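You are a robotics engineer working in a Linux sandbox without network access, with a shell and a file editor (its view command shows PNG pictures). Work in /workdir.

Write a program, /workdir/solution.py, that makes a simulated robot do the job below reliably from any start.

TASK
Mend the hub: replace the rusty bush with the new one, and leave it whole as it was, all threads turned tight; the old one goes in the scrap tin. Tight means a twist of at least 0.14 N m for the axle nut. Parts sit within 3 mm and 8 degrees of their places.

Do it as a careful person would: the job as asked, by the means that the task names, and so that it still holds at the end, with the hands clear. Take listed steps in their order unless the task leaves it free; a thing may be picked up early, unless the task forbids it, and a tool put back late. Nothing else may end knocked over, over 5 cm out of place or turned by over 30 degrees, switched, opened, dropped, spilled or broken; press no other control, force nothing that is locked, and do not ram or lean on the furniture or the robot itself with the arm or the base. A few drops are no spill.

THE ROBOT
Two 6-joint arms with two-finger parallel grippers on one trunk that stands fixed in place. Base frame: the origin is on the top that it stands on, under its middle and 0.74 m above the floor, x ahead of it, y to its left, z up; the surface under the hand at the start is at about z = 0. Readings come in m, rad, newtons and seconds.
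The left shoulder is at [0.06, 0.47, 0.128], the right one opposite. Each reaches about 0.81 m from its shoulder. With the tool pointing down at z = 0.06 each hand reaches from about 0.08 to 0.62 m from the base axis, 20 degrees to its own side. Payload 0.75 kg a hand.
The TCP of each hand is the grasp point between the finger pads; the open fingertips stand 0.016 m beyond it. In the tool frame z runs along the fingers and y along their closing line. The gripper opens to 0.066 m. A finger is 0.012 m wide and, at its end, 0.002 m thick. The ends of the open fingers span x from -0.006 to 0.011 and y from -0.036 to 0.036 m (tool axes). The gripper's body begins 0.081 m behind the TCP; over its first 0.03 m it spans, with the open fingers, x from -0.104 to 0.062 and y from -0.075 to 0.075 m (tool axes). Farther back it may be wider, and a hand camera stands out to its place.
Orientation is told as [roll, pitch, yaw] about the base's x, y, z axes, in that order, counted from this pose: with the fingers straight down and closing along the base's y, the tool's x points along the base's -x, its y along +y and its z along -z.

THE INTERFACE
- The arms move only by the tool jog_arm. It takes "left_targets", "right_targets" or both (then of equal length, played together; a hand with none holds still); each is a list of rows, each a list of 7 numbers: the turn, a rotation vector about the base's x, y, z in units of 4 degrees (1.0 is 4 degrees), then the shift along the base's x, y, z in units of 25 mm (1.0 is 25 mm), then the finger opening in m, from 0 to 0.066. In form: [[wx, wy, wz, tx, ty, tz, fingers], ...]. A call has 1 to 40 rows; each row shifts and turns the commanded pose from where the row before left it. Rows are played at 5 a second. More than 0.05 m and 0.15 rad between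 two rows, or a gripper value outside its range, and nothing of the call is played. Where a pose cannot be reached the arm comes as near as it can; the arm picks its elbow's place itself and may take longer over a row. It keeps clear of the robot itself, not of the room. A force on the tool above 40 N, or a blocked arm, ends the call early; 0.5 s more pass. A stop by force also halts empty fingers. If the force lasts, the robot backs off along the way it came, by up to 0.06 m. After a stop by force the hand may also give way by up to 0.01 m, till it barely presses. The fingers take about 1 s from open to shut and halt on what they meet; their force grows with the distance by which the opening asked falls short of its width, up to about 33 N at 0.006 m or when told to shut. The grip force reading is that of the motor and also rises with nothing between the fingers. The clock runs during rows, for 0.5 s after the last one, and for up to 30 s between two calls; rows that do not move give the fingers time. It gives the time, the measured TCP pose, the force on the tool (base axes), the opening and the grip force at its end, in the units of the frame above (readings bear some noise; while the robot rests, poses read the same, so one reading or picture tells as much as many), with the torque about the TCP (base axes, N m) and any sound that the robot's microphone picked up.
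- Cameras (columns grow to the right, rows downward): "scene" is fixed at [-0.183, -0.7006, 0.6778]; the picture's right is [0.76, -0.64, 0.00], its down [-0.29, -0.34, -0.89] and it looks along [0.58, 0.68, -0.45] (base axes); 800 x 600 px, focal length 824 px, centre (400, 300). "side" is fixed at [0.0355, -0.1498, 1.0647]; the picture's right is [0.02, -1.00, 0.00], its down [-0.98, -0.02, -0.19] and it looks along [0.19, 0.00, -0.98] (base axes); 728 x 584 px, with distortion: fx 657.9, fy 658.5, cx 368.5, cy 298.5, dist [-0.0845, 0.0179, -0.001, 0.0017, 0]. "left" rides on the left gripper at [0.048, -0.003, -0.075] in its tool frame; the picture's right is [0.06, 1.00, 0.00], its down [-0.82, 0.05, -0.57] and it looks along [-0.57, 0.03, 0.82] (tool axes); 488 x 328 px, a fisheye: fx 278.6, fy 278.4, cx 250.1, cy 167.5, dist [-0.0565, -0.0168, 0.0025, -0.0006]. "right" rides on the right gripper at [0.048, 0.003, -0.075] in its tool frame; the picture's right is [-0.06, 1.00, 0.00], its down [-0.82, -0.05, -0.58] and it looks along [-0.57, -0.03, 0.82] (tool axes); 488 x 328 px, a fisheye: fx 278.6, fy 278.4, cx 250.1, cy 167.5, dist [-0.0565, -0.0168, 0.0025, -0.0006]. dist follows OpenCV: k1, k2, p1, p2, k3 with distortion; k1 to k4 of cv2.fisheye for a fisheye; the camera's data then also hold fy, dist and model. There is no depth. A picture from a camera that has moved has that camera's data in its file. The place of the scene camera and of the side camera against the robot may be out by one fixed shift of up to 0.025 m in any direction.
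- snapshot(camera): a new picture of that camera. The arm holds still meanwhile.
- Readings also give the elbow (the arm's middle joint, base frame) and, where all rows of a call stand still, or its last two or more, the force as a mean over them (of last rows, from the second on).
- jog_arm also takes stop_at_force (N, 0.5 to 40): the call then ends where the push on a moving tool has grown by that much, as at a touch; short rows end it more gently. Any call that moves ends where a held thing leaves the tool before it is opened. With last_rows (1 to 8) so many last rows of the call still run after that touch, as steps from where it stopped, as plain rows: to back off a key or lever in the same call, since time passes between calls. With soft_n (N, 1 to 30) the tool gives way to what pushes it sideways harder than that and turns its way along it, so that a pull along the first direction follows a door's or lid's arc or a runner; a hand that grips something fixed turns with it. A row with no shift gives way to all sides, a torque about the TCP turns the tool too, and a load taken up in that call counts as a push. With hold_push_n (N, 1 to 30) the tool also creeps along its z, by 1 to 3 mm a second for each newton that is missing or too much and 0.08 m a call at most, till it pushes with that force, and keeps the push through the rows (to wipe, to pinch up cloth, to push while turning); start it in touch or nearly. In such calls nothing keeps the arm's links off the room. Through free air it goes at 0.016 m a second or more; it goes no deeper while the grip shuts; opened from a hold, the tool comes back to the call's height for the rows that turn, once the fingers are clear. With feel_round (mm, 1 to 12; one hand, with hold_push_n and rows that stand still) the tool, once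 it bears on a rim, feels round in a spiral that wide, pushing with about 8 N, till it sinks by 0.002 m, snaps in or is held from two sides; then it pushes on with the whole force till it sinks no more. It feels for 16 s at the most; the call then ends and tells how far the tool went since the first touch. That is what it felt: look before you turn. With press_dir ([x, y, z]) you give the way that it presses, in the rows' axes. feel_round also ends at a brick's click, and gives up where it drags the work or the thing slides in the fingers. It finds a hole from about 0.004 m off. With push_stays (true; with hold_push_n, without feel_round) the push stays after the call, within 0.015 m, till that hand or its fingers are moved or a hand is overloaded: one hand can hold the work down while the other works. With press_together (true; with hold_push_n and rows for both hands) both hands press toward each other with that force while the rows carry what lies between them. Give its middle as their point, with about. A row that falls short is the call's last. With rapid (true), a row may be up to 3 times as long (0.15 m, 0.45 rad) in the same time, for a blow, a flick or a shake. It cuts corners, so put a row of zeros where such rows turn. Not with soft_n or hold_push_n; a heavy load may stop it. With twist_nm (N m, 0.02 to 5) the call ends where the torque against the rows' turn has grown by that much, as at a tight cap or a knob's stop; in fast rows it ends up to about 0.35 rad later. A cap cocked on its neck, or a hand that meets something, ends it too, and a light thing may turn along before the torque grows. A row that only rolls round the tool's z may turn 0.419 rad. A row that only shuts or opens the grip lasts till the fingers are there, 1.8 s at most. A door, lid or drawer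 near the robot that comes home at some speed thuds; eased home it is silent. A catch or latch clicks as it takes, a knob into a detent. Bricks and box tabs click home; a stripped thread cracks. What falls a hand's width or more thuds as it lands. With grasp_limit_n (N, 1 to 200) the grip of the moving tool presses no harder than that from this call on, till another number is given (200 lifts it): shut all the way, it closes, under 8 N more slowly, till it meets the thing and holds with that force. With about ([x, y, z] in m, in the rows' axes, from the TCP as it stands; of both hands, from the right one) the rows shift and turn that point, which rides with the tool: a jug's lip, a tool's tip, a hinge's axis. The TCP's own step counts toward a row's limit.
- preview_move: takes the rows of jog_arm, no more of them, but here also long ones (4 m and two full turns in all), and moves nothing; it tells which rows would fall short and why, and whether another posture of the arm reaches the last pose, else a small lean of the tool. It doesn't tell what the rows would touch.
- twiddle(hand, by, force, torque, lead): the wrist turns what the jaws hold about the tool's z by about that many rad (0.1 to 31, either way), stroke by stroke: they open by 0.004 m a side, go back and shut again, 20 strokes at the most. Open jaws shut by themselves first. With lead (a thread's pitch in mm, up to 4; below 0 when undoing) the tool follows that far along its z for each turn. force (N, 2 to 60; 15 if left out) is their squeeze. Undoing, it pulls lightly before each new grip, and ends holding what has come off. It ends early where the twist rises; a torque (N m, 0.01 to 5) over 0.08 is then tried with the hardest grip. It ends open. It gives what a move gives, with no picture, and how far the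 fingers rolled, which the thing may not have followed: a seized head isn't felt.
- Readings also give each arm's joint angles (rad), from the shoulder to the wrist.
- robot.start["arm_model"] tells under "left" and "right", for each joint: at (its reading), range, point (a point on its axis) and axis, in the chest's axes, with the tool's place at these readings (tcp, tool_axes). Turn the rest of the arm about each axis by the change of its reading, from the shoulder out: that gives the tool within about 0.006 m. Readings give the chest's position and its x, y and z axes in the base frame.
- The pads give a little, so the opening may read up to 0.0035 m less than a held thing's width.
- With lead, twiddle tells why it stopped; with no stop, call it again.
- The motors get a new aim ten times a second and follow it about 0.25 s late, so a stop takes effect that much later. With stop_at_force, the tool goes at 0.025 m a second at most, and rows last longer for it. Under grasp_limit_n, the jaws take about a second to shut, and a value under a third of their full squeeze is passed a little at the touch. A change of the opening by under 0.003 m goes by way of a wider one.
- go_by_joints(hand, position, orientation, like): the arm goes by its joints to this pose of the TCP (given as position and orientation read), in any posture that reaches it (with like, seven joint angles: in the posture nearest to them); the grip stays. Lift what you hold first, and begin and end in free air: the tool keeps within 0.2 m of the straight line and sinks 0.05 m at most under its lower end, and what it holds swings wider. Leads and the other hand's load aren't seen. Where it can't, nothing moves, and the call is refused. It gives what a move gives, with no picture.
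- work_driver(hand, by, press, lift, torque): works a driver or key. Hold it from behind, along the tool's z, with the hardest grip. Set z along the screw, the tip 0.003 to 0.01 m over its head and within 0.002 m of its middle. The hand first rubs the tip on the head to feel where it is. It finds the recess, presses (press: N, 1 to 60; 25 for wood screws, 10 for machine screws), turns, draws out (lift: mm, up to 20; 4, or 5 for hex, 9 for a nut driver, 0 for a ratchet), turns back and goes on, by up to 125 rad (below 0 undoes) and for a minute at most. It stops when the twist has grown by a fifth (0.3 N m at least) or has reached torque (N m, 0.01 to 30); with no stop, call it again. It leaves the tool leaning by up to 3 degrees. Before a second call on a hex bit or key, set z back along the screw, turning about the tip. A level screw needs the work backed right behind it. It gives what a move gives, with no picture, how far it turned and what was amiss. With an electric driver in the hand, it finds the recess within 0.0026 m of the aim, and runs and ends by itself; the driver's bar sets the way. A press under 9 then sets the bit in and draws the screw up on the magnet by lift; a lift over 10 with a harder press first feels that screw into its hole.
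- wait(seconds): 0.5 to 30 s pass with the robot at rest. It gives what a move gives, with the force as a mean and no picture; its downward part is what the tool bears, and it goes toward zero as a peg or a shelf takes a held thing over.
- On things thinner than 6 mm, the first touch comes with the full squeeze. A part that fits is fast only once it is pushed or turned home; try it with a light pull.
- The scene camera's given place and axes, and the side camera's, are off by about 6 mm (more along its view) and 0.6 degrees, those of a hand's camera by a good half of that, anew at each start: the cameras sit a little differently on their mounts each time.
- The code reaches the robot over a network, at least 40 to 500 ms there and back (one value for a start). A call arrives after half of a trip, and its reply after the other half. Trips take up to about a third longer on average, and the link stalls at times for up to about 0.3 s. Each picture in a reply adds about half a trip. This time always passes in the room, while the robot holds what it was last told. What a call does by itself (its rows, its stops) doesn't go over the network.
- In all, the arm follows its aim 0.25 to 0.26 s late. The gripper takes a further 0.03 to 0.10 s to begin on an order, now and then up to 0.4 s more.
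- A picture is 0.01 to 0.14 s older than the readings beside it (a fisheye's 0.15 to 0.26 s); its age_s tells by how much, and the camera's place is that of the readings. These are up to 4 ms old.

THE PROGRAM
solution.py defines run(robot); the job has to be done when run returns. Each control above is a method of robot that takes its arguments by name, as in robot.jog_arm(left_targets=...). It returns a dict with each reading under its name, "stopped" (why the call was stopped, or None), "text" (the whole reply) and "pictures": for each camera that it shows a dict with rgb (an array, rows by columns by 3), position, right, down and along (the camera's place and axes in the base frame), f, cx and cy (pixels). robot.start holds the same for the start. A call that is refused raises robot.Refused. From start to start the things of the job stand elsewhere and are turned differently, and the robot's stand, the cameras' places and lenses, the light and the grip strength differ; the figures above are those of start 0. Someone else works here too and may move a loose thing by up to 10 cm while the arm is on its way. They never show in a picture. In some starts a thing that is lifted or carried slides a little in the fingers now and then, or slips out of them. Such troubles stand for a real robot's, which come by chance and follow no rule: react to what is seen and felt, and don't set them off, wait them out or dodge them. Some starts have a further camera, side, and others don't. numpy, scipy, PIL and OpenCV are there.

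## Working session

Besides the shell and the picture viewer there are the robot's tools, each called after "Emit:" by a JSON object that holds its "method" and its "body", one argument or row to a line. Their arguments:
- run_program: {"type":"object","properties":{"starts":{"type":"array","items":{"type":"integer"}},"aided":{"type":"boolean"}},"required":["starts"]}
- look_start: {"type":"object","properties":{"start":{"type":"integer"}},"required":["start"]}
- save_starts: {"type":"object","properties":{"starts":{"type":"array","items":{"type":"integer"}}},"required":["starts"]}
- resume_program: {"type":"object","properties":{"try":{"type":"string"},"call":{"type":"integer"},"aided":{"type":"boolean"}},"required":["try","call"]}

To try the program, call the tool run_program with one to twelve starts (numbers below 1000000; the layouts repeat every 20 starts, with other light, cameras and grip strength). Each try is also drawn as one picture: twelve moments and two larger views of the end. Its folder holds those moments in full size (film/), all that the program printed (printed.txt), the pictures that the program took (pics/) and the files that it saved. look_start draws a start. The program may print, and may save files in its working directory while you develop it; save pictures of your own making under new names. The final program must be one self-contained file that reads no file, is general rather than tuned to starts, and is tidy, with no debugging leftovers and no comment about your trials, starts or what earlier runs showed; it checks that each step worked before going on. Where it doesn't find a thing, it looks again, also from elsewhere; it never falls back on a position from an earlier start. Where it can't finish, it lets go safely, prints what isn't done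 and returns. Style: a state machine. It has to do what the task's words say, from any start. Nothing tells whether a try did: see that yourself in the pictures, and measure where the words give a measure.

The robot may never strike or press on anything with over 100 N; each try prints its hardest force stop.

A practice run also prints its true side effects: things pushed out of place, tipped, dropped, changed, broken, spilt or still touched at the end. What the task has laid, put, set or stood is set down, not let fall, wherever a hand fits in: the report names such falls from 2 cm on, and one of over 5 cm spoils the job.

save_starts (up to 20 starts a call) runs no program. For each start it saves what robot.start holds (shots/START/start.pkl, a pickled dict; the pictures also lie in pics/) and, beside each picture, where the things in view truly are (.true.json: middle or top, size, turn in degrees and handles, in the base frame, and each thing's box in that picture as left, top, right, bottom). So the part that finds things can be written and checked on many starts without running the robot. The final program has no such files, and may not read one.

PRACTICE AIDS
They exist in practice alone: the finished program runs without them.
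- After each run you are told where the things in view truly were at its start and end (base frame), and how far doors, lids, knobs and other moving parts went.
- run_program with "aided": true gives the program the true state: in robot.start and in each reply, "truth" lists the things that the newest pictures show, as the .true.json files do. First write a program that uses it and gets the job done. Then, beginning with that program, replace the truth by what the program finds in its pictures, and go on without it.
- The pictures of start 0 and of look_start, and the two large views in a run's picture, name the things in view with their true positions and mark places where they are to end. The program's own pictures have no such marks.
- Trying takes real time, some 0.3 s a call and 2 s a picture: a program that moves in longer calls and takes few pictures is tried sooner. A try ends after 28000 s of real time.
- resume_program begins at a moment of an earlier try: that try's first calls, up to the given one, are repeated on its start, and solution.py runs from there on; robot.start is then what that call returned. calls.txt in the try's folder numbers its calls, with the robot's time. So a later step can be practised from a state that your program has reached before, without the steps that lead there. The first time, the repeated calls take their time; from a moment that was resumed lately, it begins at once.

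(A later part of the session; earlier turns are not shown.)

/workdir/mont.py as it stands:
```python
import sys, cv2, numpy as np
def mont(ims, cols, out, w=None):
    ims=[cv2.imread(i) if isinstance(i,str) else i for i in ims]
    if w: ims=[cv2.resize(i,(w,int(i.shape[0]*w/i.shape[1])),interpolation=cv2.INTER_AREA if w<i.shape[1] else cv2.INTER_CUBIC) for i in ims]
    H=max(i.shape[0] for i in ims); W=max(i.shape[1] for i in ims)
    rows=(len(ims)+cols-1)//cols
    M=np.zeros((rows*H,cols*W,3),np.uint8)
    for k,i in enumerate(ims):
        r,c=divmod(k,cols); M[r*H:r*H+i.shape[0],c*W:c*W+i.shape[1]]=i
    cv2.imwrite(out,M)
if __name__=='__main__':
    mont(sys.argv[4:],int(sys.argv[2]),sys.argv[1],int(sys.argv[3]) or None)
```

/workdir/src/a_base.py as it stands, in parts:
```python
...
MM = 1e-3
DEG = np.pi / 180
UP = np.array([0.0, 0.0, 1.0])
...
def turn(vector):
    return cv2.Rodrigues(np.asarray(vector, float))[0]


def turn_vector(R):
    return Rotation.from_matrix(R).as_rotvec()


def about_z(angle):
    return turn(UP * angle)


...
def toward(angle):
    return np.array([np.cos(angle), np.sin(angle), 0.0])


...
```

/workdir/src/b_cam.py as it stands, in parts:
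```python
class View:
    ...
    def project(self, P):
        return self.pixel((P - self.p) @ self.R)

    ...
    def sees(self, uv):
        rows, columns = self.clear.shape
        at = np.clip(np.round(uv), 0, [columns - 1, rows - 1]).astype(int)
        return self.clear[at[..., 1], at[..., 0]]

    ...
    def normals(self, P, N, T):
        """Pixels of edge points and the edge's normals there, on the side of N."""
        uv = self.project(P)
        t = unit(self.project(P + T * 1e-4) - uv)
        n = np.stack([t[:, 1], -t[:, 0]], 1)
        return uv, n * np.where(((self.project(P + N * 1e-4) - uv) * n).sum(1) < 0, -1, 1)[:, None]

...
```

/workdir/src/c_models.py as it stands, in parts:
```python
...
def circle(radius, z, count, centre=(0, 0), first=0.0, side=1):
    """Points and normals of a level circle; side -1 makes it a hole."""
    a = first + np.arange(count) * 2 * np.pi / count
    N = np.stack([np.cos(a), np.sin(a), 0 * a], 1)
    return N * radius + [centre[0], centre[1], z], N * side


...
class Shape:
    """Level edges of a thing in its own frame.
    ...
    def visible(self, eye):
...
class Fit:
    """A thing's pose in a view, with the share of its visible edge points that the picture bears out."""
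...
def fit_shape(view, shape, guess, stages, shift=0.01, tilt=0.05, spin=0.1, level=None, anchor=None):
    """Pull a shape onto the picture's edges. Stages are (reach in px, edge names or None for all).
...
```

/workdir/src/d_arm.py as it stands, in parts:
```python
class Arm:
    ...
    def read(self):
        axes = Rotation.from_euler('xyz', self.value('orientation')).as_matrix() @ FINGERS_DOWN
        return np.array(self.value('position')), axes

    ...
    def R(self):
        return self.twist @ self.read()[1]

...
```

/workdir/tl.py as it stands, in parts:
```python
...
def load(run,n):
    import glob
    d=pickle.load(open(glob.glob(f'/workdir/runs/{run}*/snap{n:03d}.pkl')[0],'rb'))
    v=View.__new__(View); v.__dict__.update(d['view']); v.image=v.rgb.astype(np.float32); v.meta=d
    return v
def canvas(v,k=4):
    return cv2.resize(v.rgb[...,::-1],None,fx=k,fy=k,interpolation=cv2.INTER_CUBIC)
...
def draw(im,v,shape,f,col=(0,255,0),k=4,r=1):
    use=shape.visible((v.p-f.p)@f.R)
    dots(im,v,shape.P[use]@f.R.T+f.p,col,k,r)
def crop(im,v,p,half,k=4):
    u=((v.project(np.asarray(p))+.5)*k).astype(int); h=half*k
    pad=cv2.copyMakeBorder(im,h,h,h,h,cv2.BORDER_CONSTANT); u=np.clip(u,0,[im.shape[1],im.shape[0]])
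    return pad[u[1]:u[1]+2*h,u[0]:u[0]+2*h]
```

View /workdir/v/a.png

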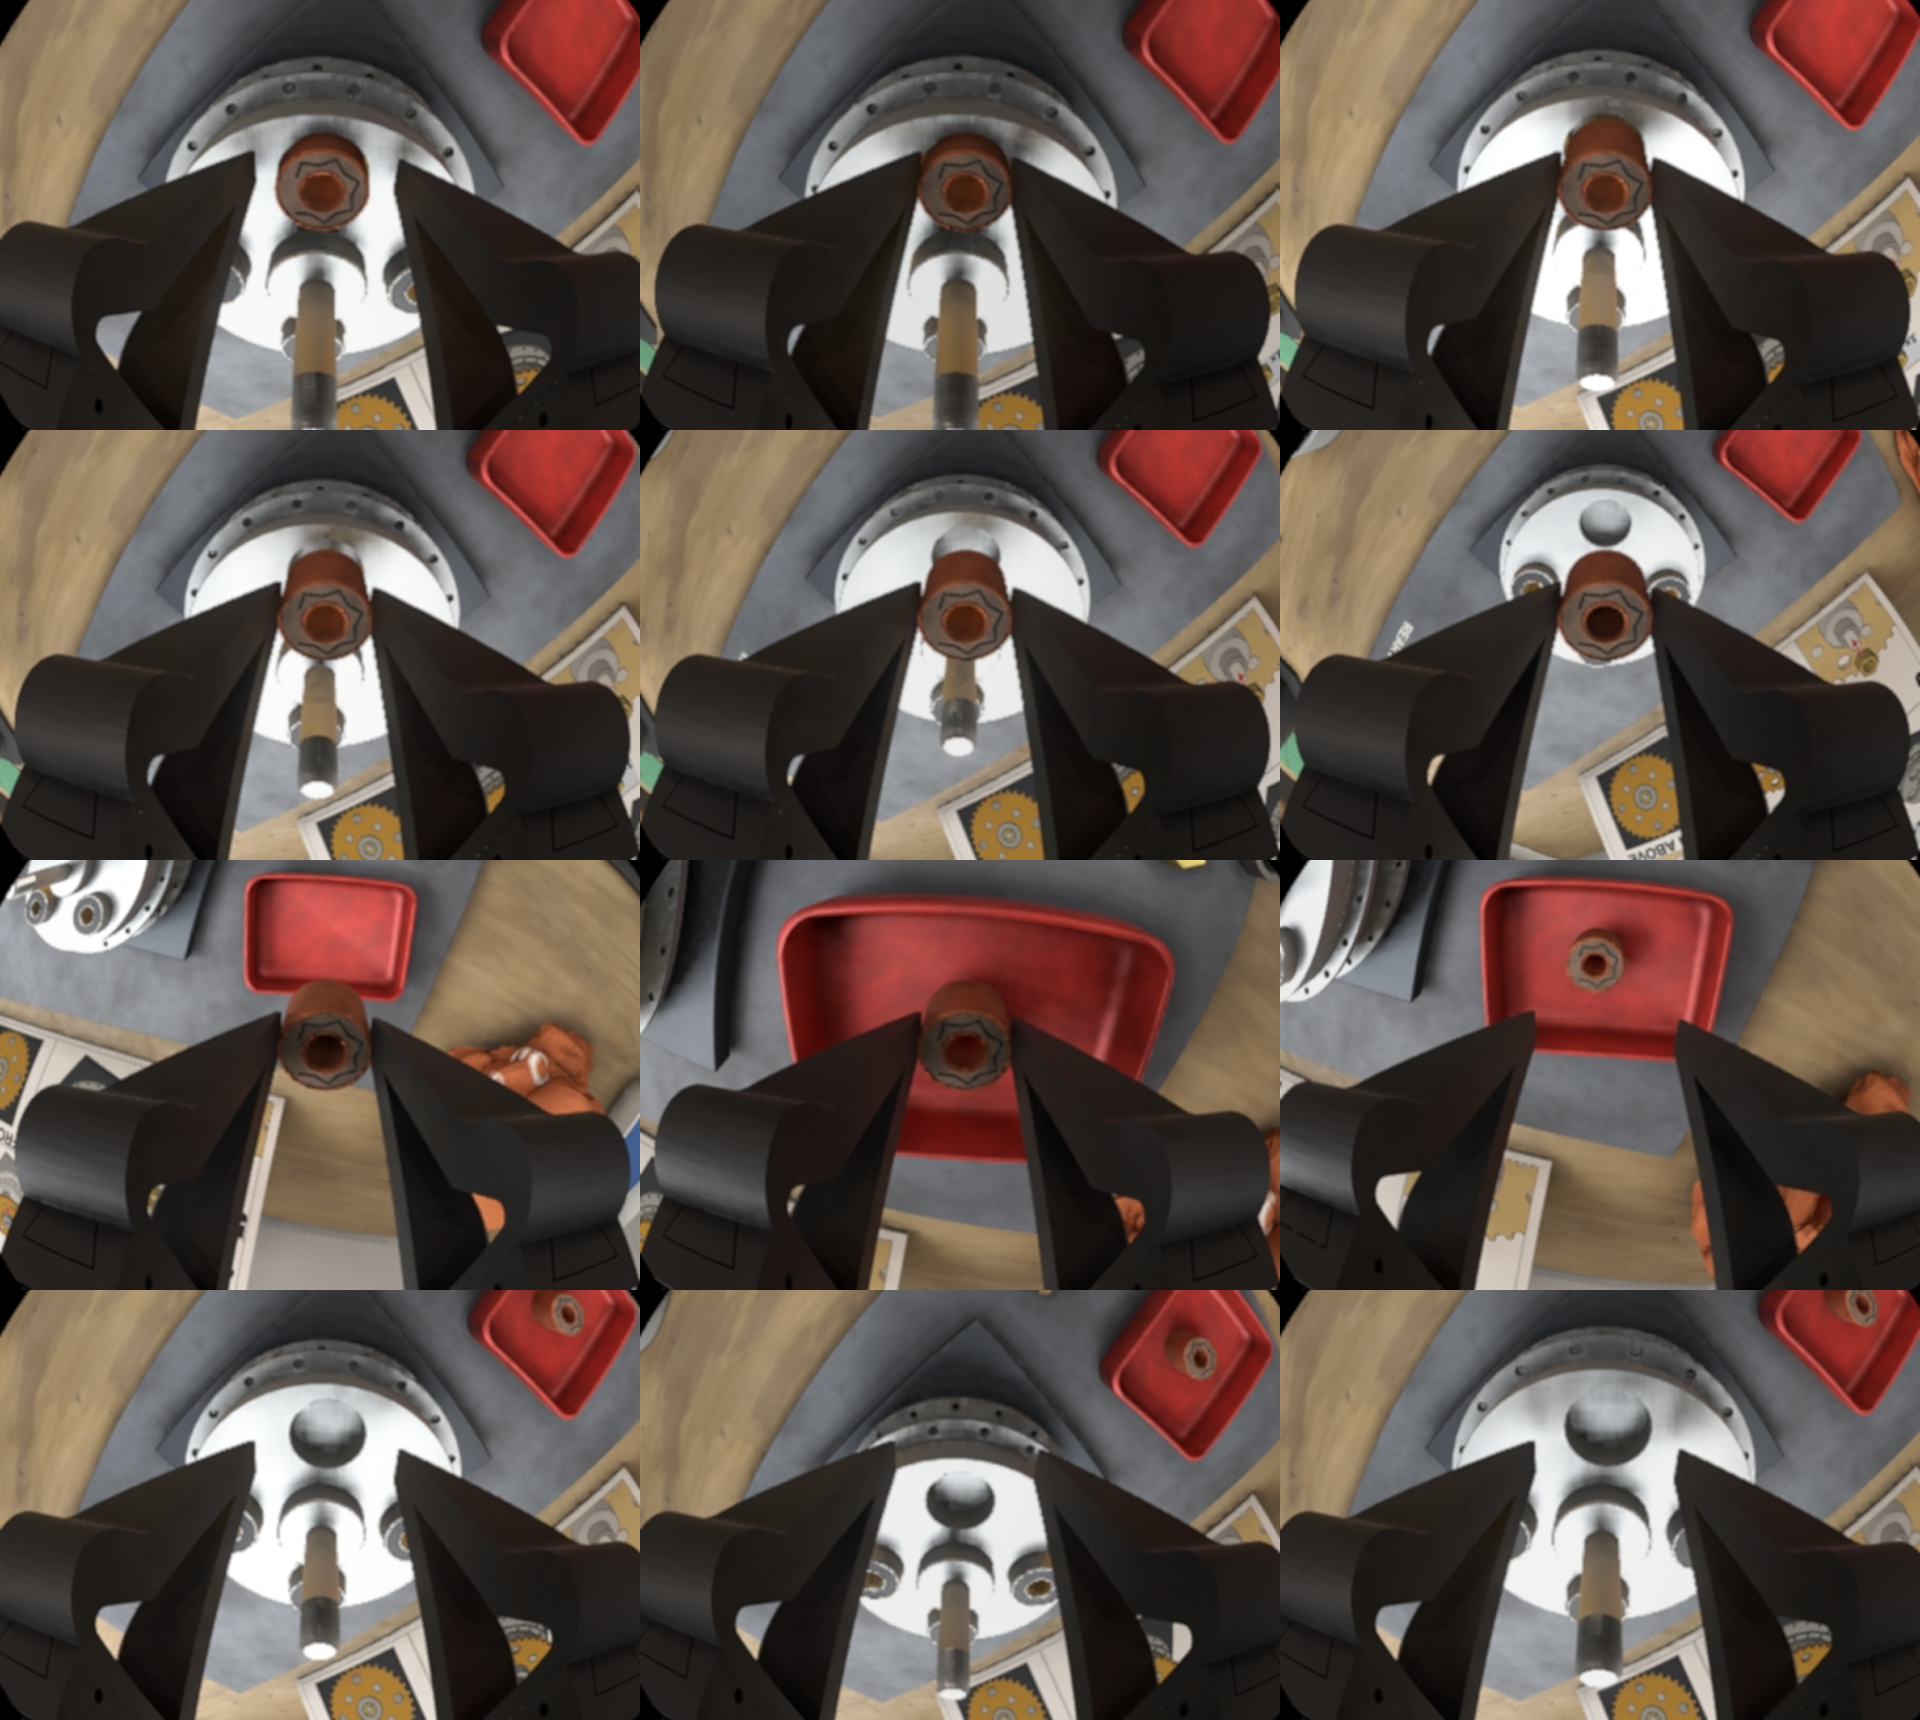

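View /workdir/v/b.png

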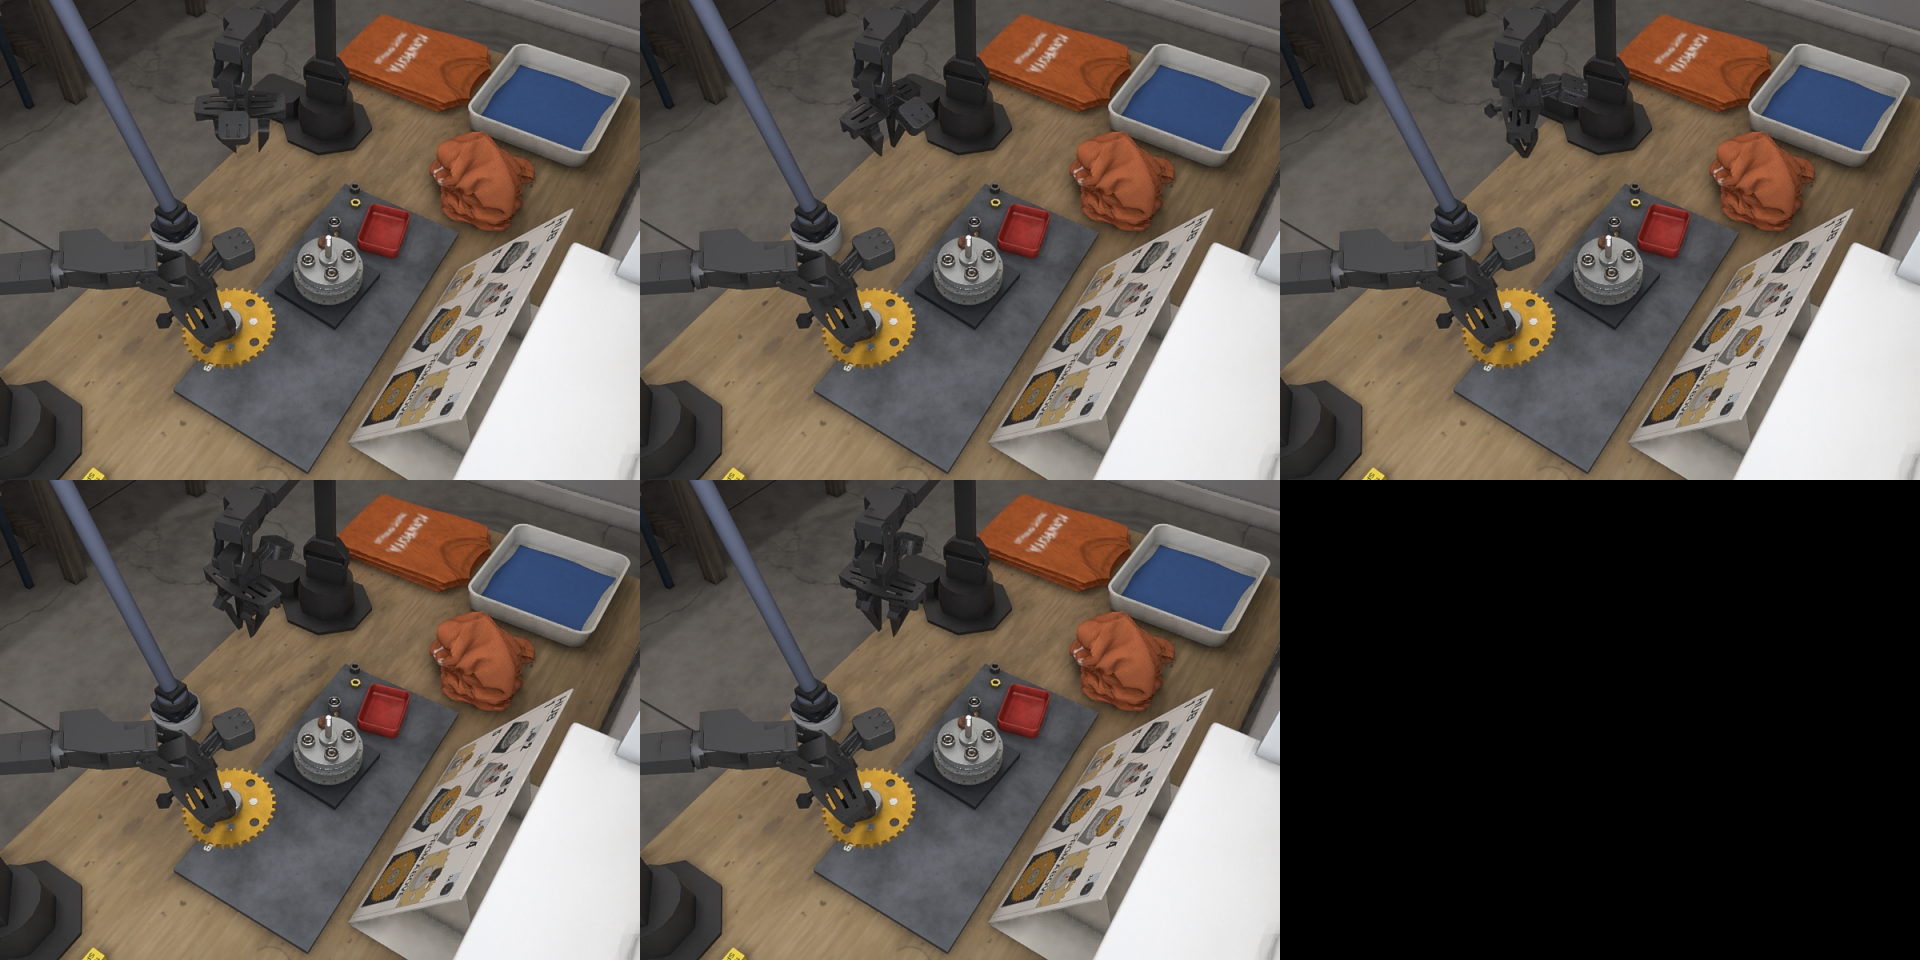

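```bash
cd /workdir; cat > t5.py <<'E'
from tl import *
hub=Fit([0.321,0.059,0.102],about_z(-94*DEG))
names=['rim_r','top_z','collar_r','collar_z','axle_r','axle_z','bush_r','bore_r','pc','sock_r','ring_r']
x0=np.array([56.5,-10,16,2,4.5,52,12.9,5,36.25,13.3,6.2])
def shape(x,sock,rusty):
    d=dict(zip(names,x*MM))
    edges=[(circle(d['rim_r'],d['top_z'],90),'top','rim',-1),(circle(d['collar_r'],d['collar_z'],30),'foot','collar',-1),(circle(d['axle_r'],d['axle_z'],14),'foot','axle',-1)]
    blocks=[(0,0,0.006,0.002,0.05),(0,0,0.0158,-0.009,0.002)]
    for k in range(4):
        c=d['pc']*toward((k+.5)*np.pi/2)
        if k in sock:
            edges+=[(circle(d['sock_r'],d['top_z'],28,c,side=-1),'foot','socket',-1)]
        else:
            edges+=[(circle(d['bush_r'],0,28,c),'top','bushes',1),(circle(d['bush_r'],d['top_z'],28,c),'foot','feet',1)]
            if k!=rusty: edges+=[(circle(d['bore_r'],0,14,c,side=-1),'flat','bores',-1),(circle(d['ring_r'],0,14,c,side=-1),'flat','ring',1)]
            blocks.append((c[0],c[1],0.0128,-0.009,0))
    return Shape(edges,blocks)
views=[(load('010',n),()) for n in (26,27,28,29,30)]+[(load('011',n),()) for n in (0,1,2)]+[(load('011',n),(2,)) for n in (16,17,18,19)]
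fits=[fit_shape(v,shape(x0,s,2),hub,((5,None),(3,None),(2,None)),shift=0.003,tilt=0.006,spin=0.01,level=0.002) for v,s in views]
x=x0.copy()
for it in range(4):
    obs=[]
    for (v,s),f in zip(views,fits):
        S=shape(x,s,2); use=S.visible((v.p-f.p)@f.R)&v.sees(v.project(S.P@f.R.T+f.p))
        P,N=S.P[use],S.N[use]; uv,n=v.normals(P@f.R.T+f.p,N@f.R.T,np.cross(UP,N)@f.R.T)
        o,g,pol=v.edges(uv,n,2,S.sign[use]); obs.append((use,uv+n*o[:,None],n,g>4,pol,S.name[use]))
    def res(y,split=False):
        out=[]; nm=[]
        Ss={s:shape(y[:len(x0)],s,2) for s in ((),(2,))}
        for i,((v,s),f,(use,seen,n,ok,pol,name)) in enumerate(zip(views,fits,obs)):
            d=y[len(x0)+6*i:len(x0)+6*i+6]; p=f.p+d[:3]*MM; R=turn(d[3:]*0.01)@f.R
            r=((v.project(Ss[s].P[use]@R.T+p)-seen)*n).sum(1)+y[-1]*pol; out.append(r[ok]); nm.append(name[ok])
            if not split: out.append(turn_vector(R@hub.R.T)/0.01)
        if split: return np.concatenate(out),np.concatenate(nm)
        return np.concatenate(out+[[(y[8]-36.25)*100]])
    y=least_squares(res,np.r_[x,np.zeros(6*len(views)),0],loss='cauchy',f_scale=0.4).x
    x=y[:len(x0)]
    r,nm=res(y,True)
    fits=[Fit(f.p+y[len(x0)+6*i:len(x0)+6*i+3]*MM,turn(y[len(x0)+6*i+3:len(x0)+6*i+6]*0.01)@f.R) for i,f in enumerate(fits)]
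print(dict(zip(names,x.round(2))),y[-1])
for k in set(nm): print(k,(nm==k).sum(),np.median(np.abs(r[nm==k])).round(2),np.mean(np.abs(r[nm==k])<0.7).round(2))
for f in fits: print((f.p-hub.p)*1000,turn_vector(f.R@hub.R.T)/DEG)
ims=[]
for i in (1,7,9,11):
    v,s=views[i]; im=canvas(v,4); draw(im,v,shape(x,s,2),fits[i]); ims.append(crop(im,v,hub.p,115))
mont(ims,2,'v/a.png')
E
python3 t5.py
```

```text
{'rim_r': np.float64(53.99), 'top_z': np.float64(-10.34), 'collar_r': np.float64(15.33), 'collar_z': np.float64(1.1), 'axle_r': np.float64(3.92), 'axle_z': np.float64(51.74), 'bush_r': np.float64(13.54), 'bore_r': np.float64(5.83), 'pc': np.float64(36.25), 'sock_r': np.float64(13.97), 'ring_r': np.float64(6.06)} -1.199360866379683
collar 149 0.19 0.91
bushes 299 0.57 0.56
rim 406 0.18 0.9
ring 201 0.25 0.96
socket 61 0.15 0.93
feet 319 0.25 0.95
bores 214 0.23 0.94
axle 60 0.16 0.93
[-1.2041 -0.5022  1.904 ] [-0.1162  0.1175  0.2346]
[-0.536  -0.4001  1.9669] [-0.3422  0.0699  0.1623]
[-0.6806 -1.2147  2.4604] [-0.1692  0.0368  0.3746]
[-1.1643  1.7166  0.6244] [-0.0109  0.0953  0.1981]
[-0.4651  1.539   0.0911] [-0.1004  0.1027  0.0363]
[-1.4268  0.2425  0.9037] [-0.273  -0.0354  0.1498]
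[-0.9702  0.3265  0.5047] [-0.5165 -0.0454 -0.062 ]
[-0.3863  0.7234  0.1221] [-0.3956  0.0056 -0.1063]
[-1.6356 -0.0801  0.9534] [-0.272   0.0162  0.0353]
[-0.9893  0.4779  0.4709] [-0.4263  0.0067  0.0985]
[-1.4241  0.7099  0.5875] [-0.1856  0.0737  0.0272]
[ 0.7752 -0.3899  0.4929] [-0.5828 -0.3585  0.2921]
```

View /workdir/v/a.png

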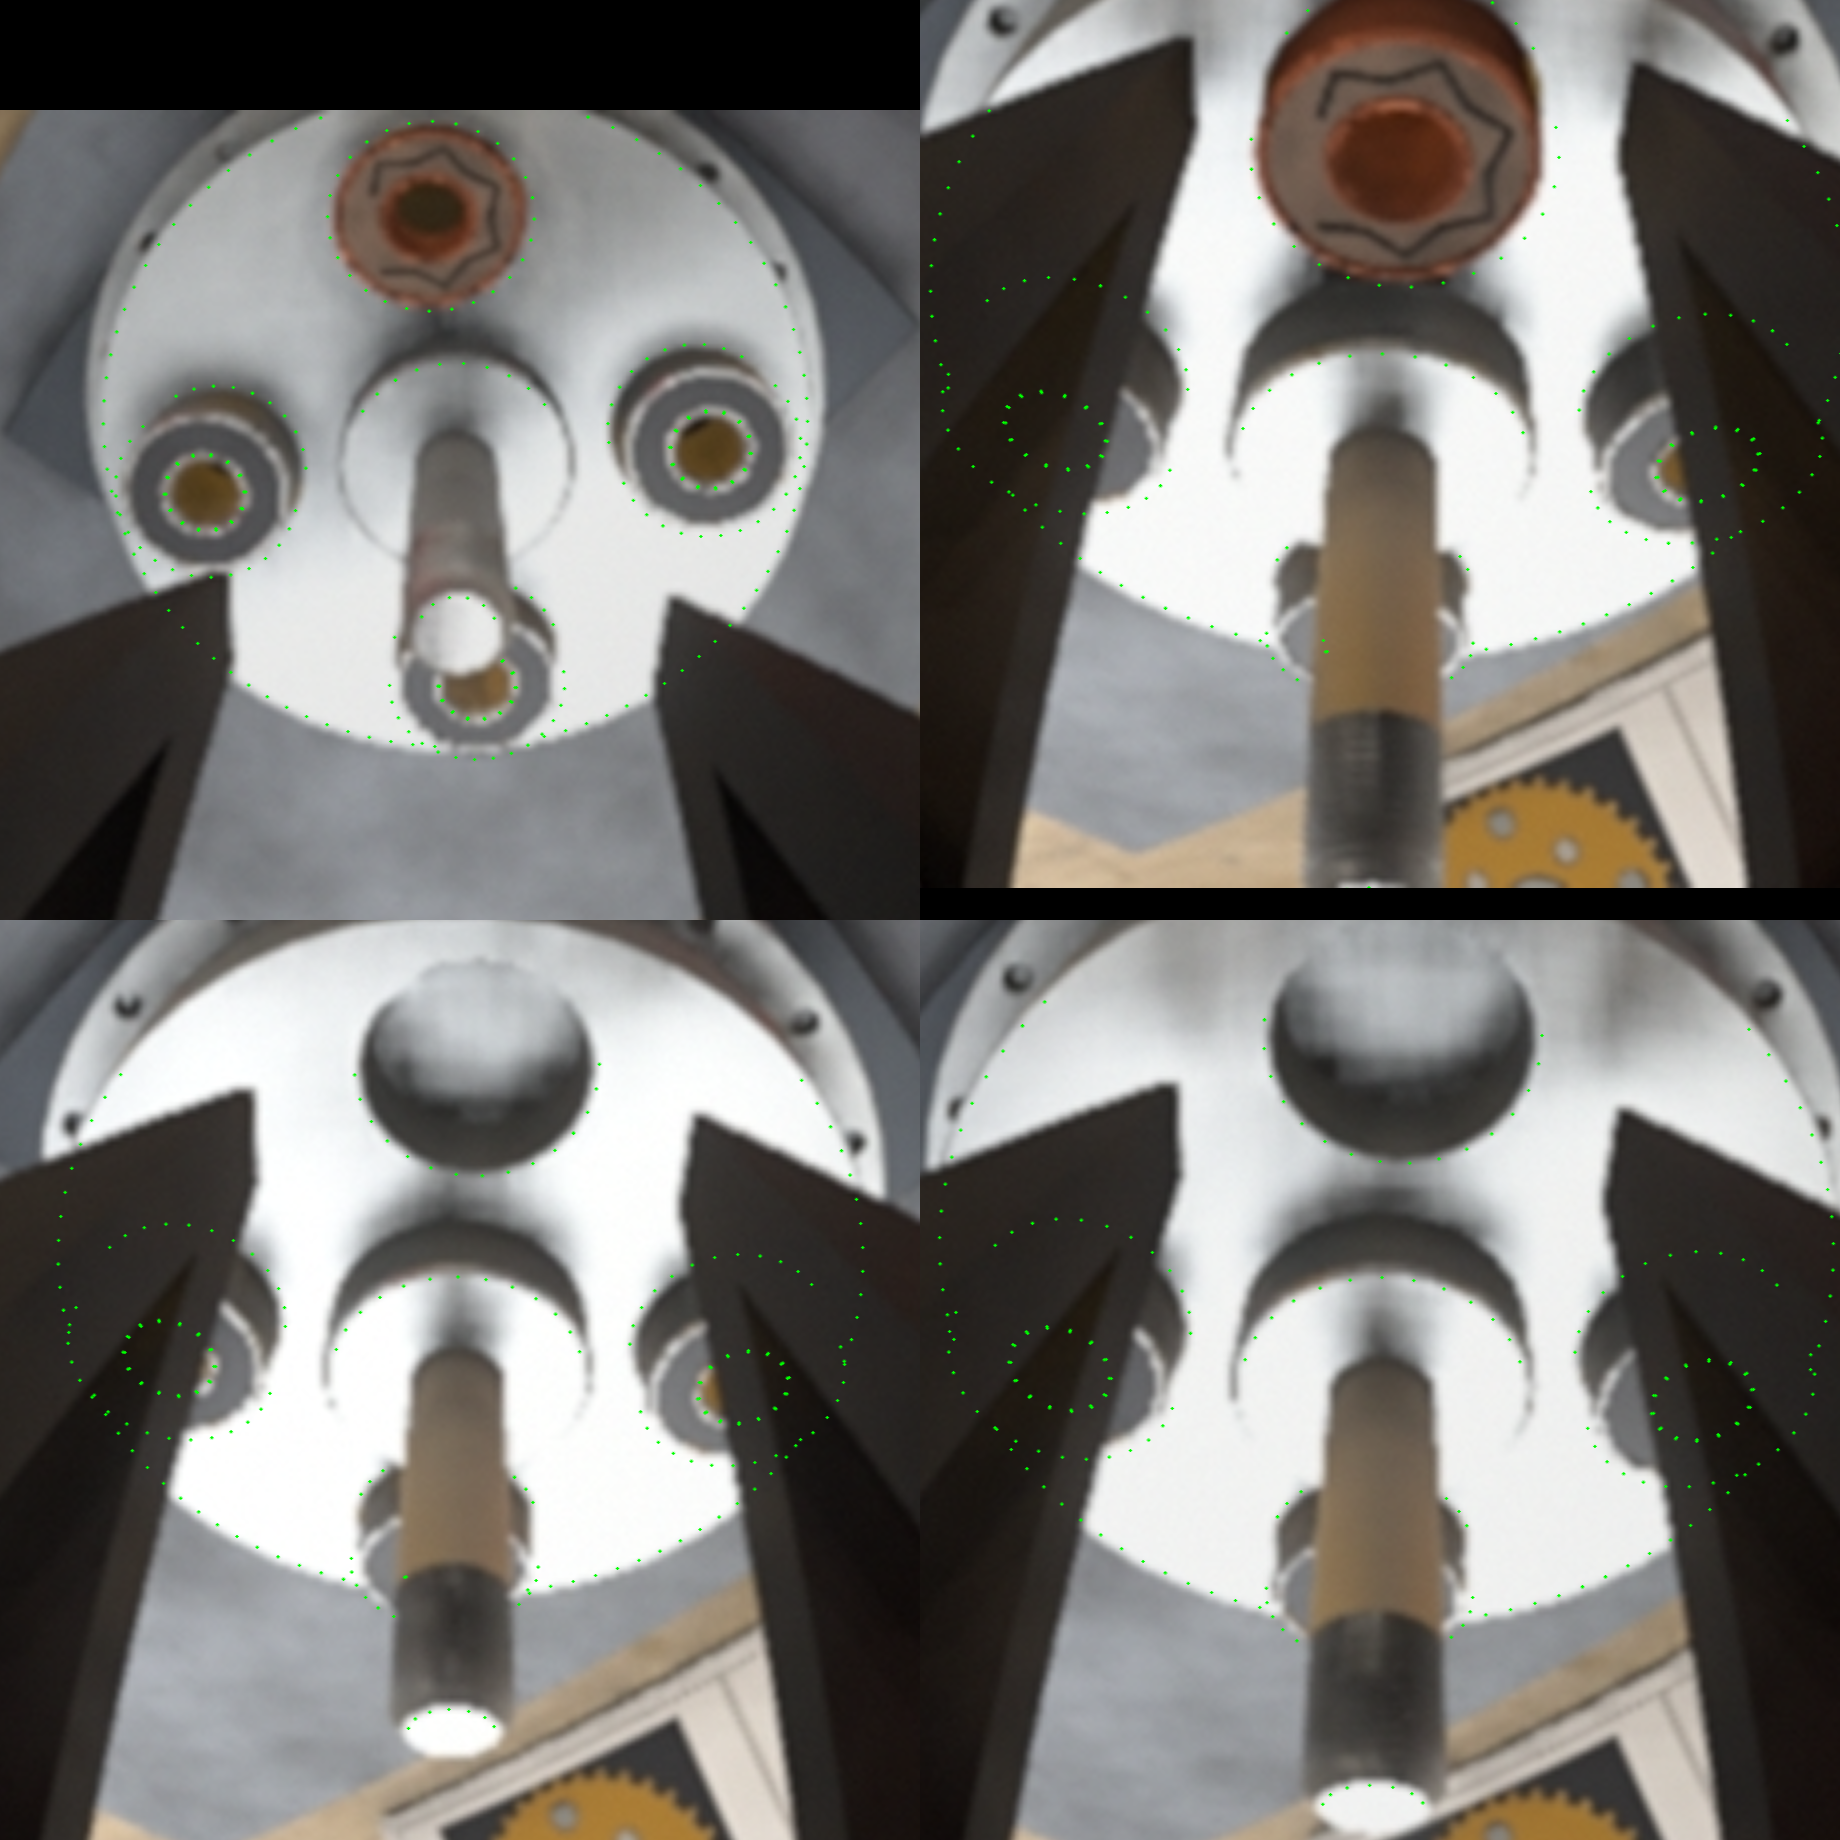

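```bash
cd /workdir; python3 - <<'E'
s=open('t5.py').read()
s=s.replace("'ring_r']","'ring_r','dark_r']").replace("13.3,6.2])","13.3,6.5,11.8])").replace("56.5,-10,16,2,4.5","55,-10,16,1.5,4.3")
s=s.replace("edges+=[(circle(d['bush_r'],0,28,c),'top','bushes',1),(circle(d['bush_r'],d['top_z'],28,c),'foot','feet',1)]","edges+=[(circle(d['bush_r'],d['top_z'],28,c),'foot','feet',1)]\n            if k==rusty: edges+=[(circle(d['bush_r'],0,28,c),'top','bushes',1)]")
s=s.replace("if k!=rusty: edges+=[","if k!=rusty: edges+=[(circle(d['dark_r'],0,28,c),'flat','dark',1),")
s=s.replace("[[(y[8]-36.25)*100]]","[[(y[8]-36.25)*100,(y[-1]+0.3)*300]]").replace("loss='cauchy',f_scale=0.4","loss='soft_l1',f_scale=0.2")
open('t5.py','w').write(s)
E
python3 t5.py
```

```text
Traceback (most recent call last):
  File "/workdir/t5.py", line 20, in <module>
    fits=[fit_shape(v,shape(x0,s,2),hub,((5,None),(3,None),(2,None)),shift=0.003,tilt=0.006,spin=0.01,level=0.002) for v,s in views]
                      ~~~~~^^^^^^^^
  File "/workdir/t5.py", line 16, in shape
    if k!=rusty: edges+=[(circle(d['dark_r'],0,28,c),'flat','dark',1),(circle(d['bore_r'],0,14,c,side=-1),'flat','bores',-1),(circle(d['ring_r','dark_r'],0,14,c,side=-1),'flat','ring',1)]
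                                                                                                                                     ~^^^^^^^^^^^^^^^^^^^
KeyError: ('ring_r', 'dark_r')
```

View /workdir/v/a.png

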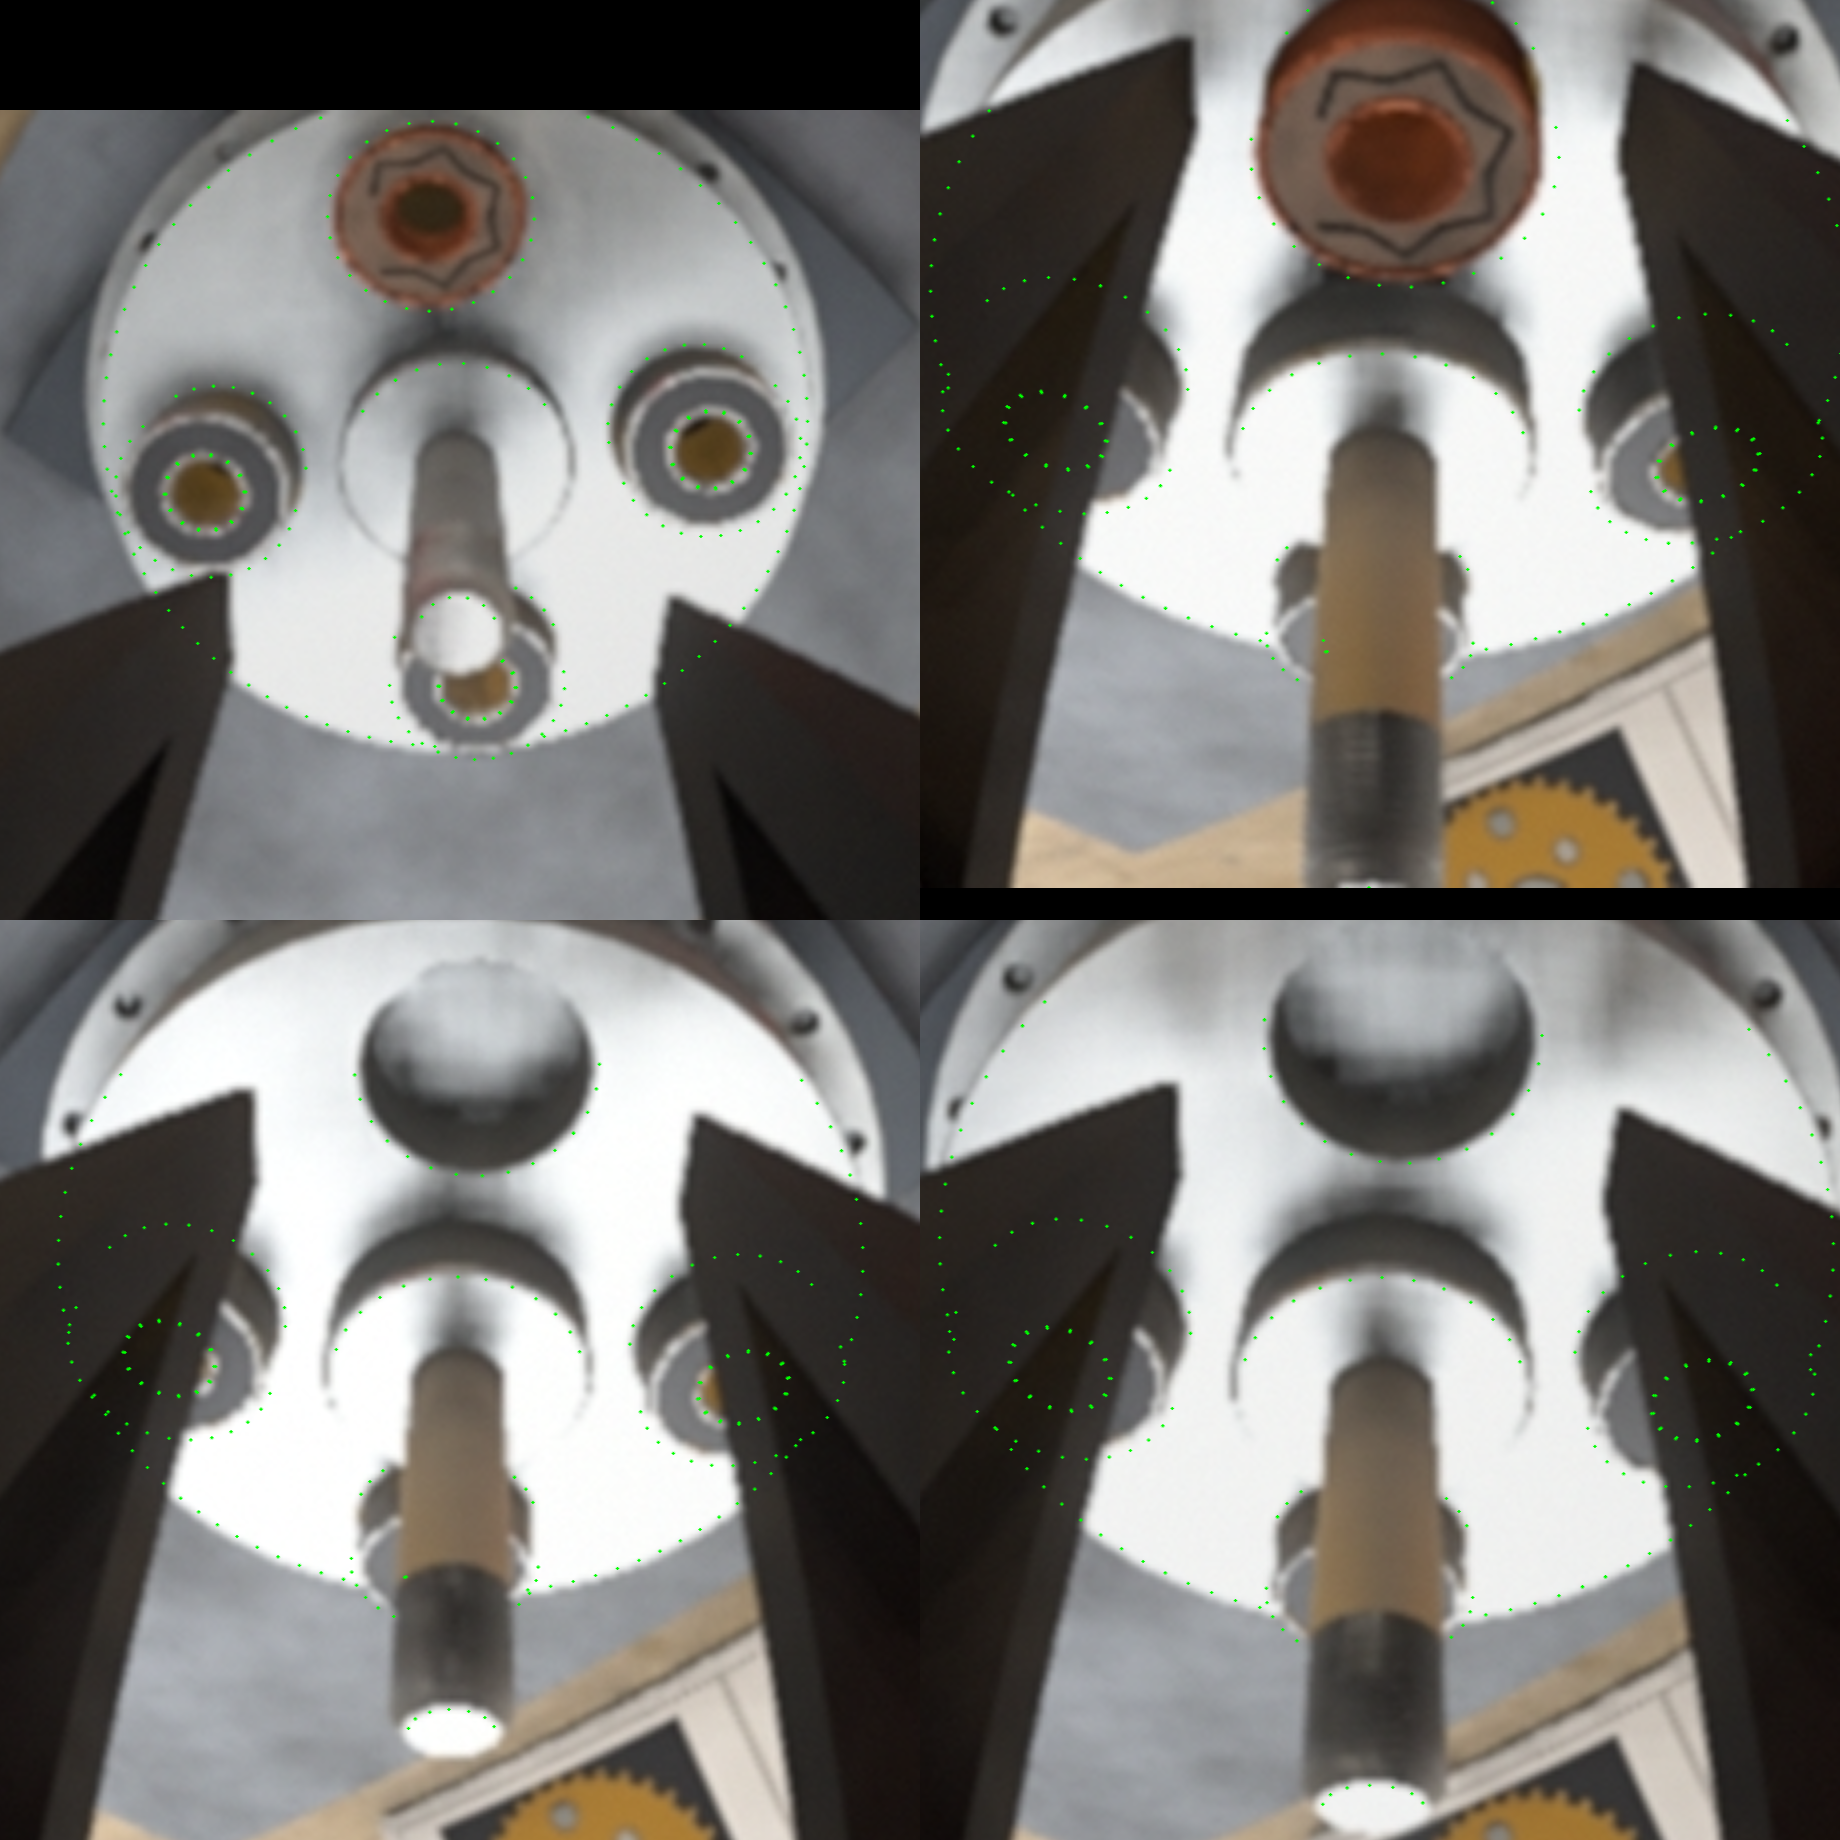

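```bash
cd /workdir; sed -i "s/d\['ring_r','dark_r'\]/d['ring_r']/" t5.py; python3 t5.py | sed 's/np.float64//g'
```

```text
{'rim_r': (54.49), 'top_z': (-10.38), 'collar_r': (15.77), 'collar_z': (0.63), 'axle_r': (4.26), 'axle_z': (51.27), 'bush_r': (13.07), 'bore_r': (5.24), 'pc': (36.25), 'sock_r': (13.37), 'ring_r': (6.65), 'dark_r': (11.36)} -0.30009109085825003
dark 577 0.24 0.95
bores 205 0.29 0.82
collar 148 0.24 0.93
rim 423 0.19 0.89
feet 314 0.19 0.97
socket 61 0.1 0.98
bushes 149 0.69 0.52
ring 206 0.18 0.99
axle 60 0.14 0.98
[-1.271  -0.3501  2.7639] [-0.3445  0.1257  0.1488]
[-0.5339 -0.4337  2.2457] [-0.3359  0.1107  0.2113]
[-0.6888 -1.2369  2.8279] [-0.1081  0.0458  0.3118]
[-1.1929  1.7488  1.0886] [-0.1476 -0.0678  0.2188]
[-0.6603  1.6982  0.5631] [-0.3024 -0.0282 -0.0107]
[-1.4957  0.3197  1.5186] [-0.4011 -0.0855  0.1142]
[-1.0297  0.3327  0.8755] [-0.5655 -0.0578 -0.0115]
[-0.5384  0.7591  0.4308] [-0.4517 -0.079   0.0706]
[-1.7056 -0.0027  1.5468] [-0.4243 -0.0125  0.083 ]
[-1.0083  0.4639  0.8351] [-0.4072  0.0154  0.0468]
[-1.416   0.7171  0.8758] [-0.3567  0.0021  0.0802]
[ 0.8716 -0.5496  0.7007] [-0.5113 -0.3342  0.2508]
```

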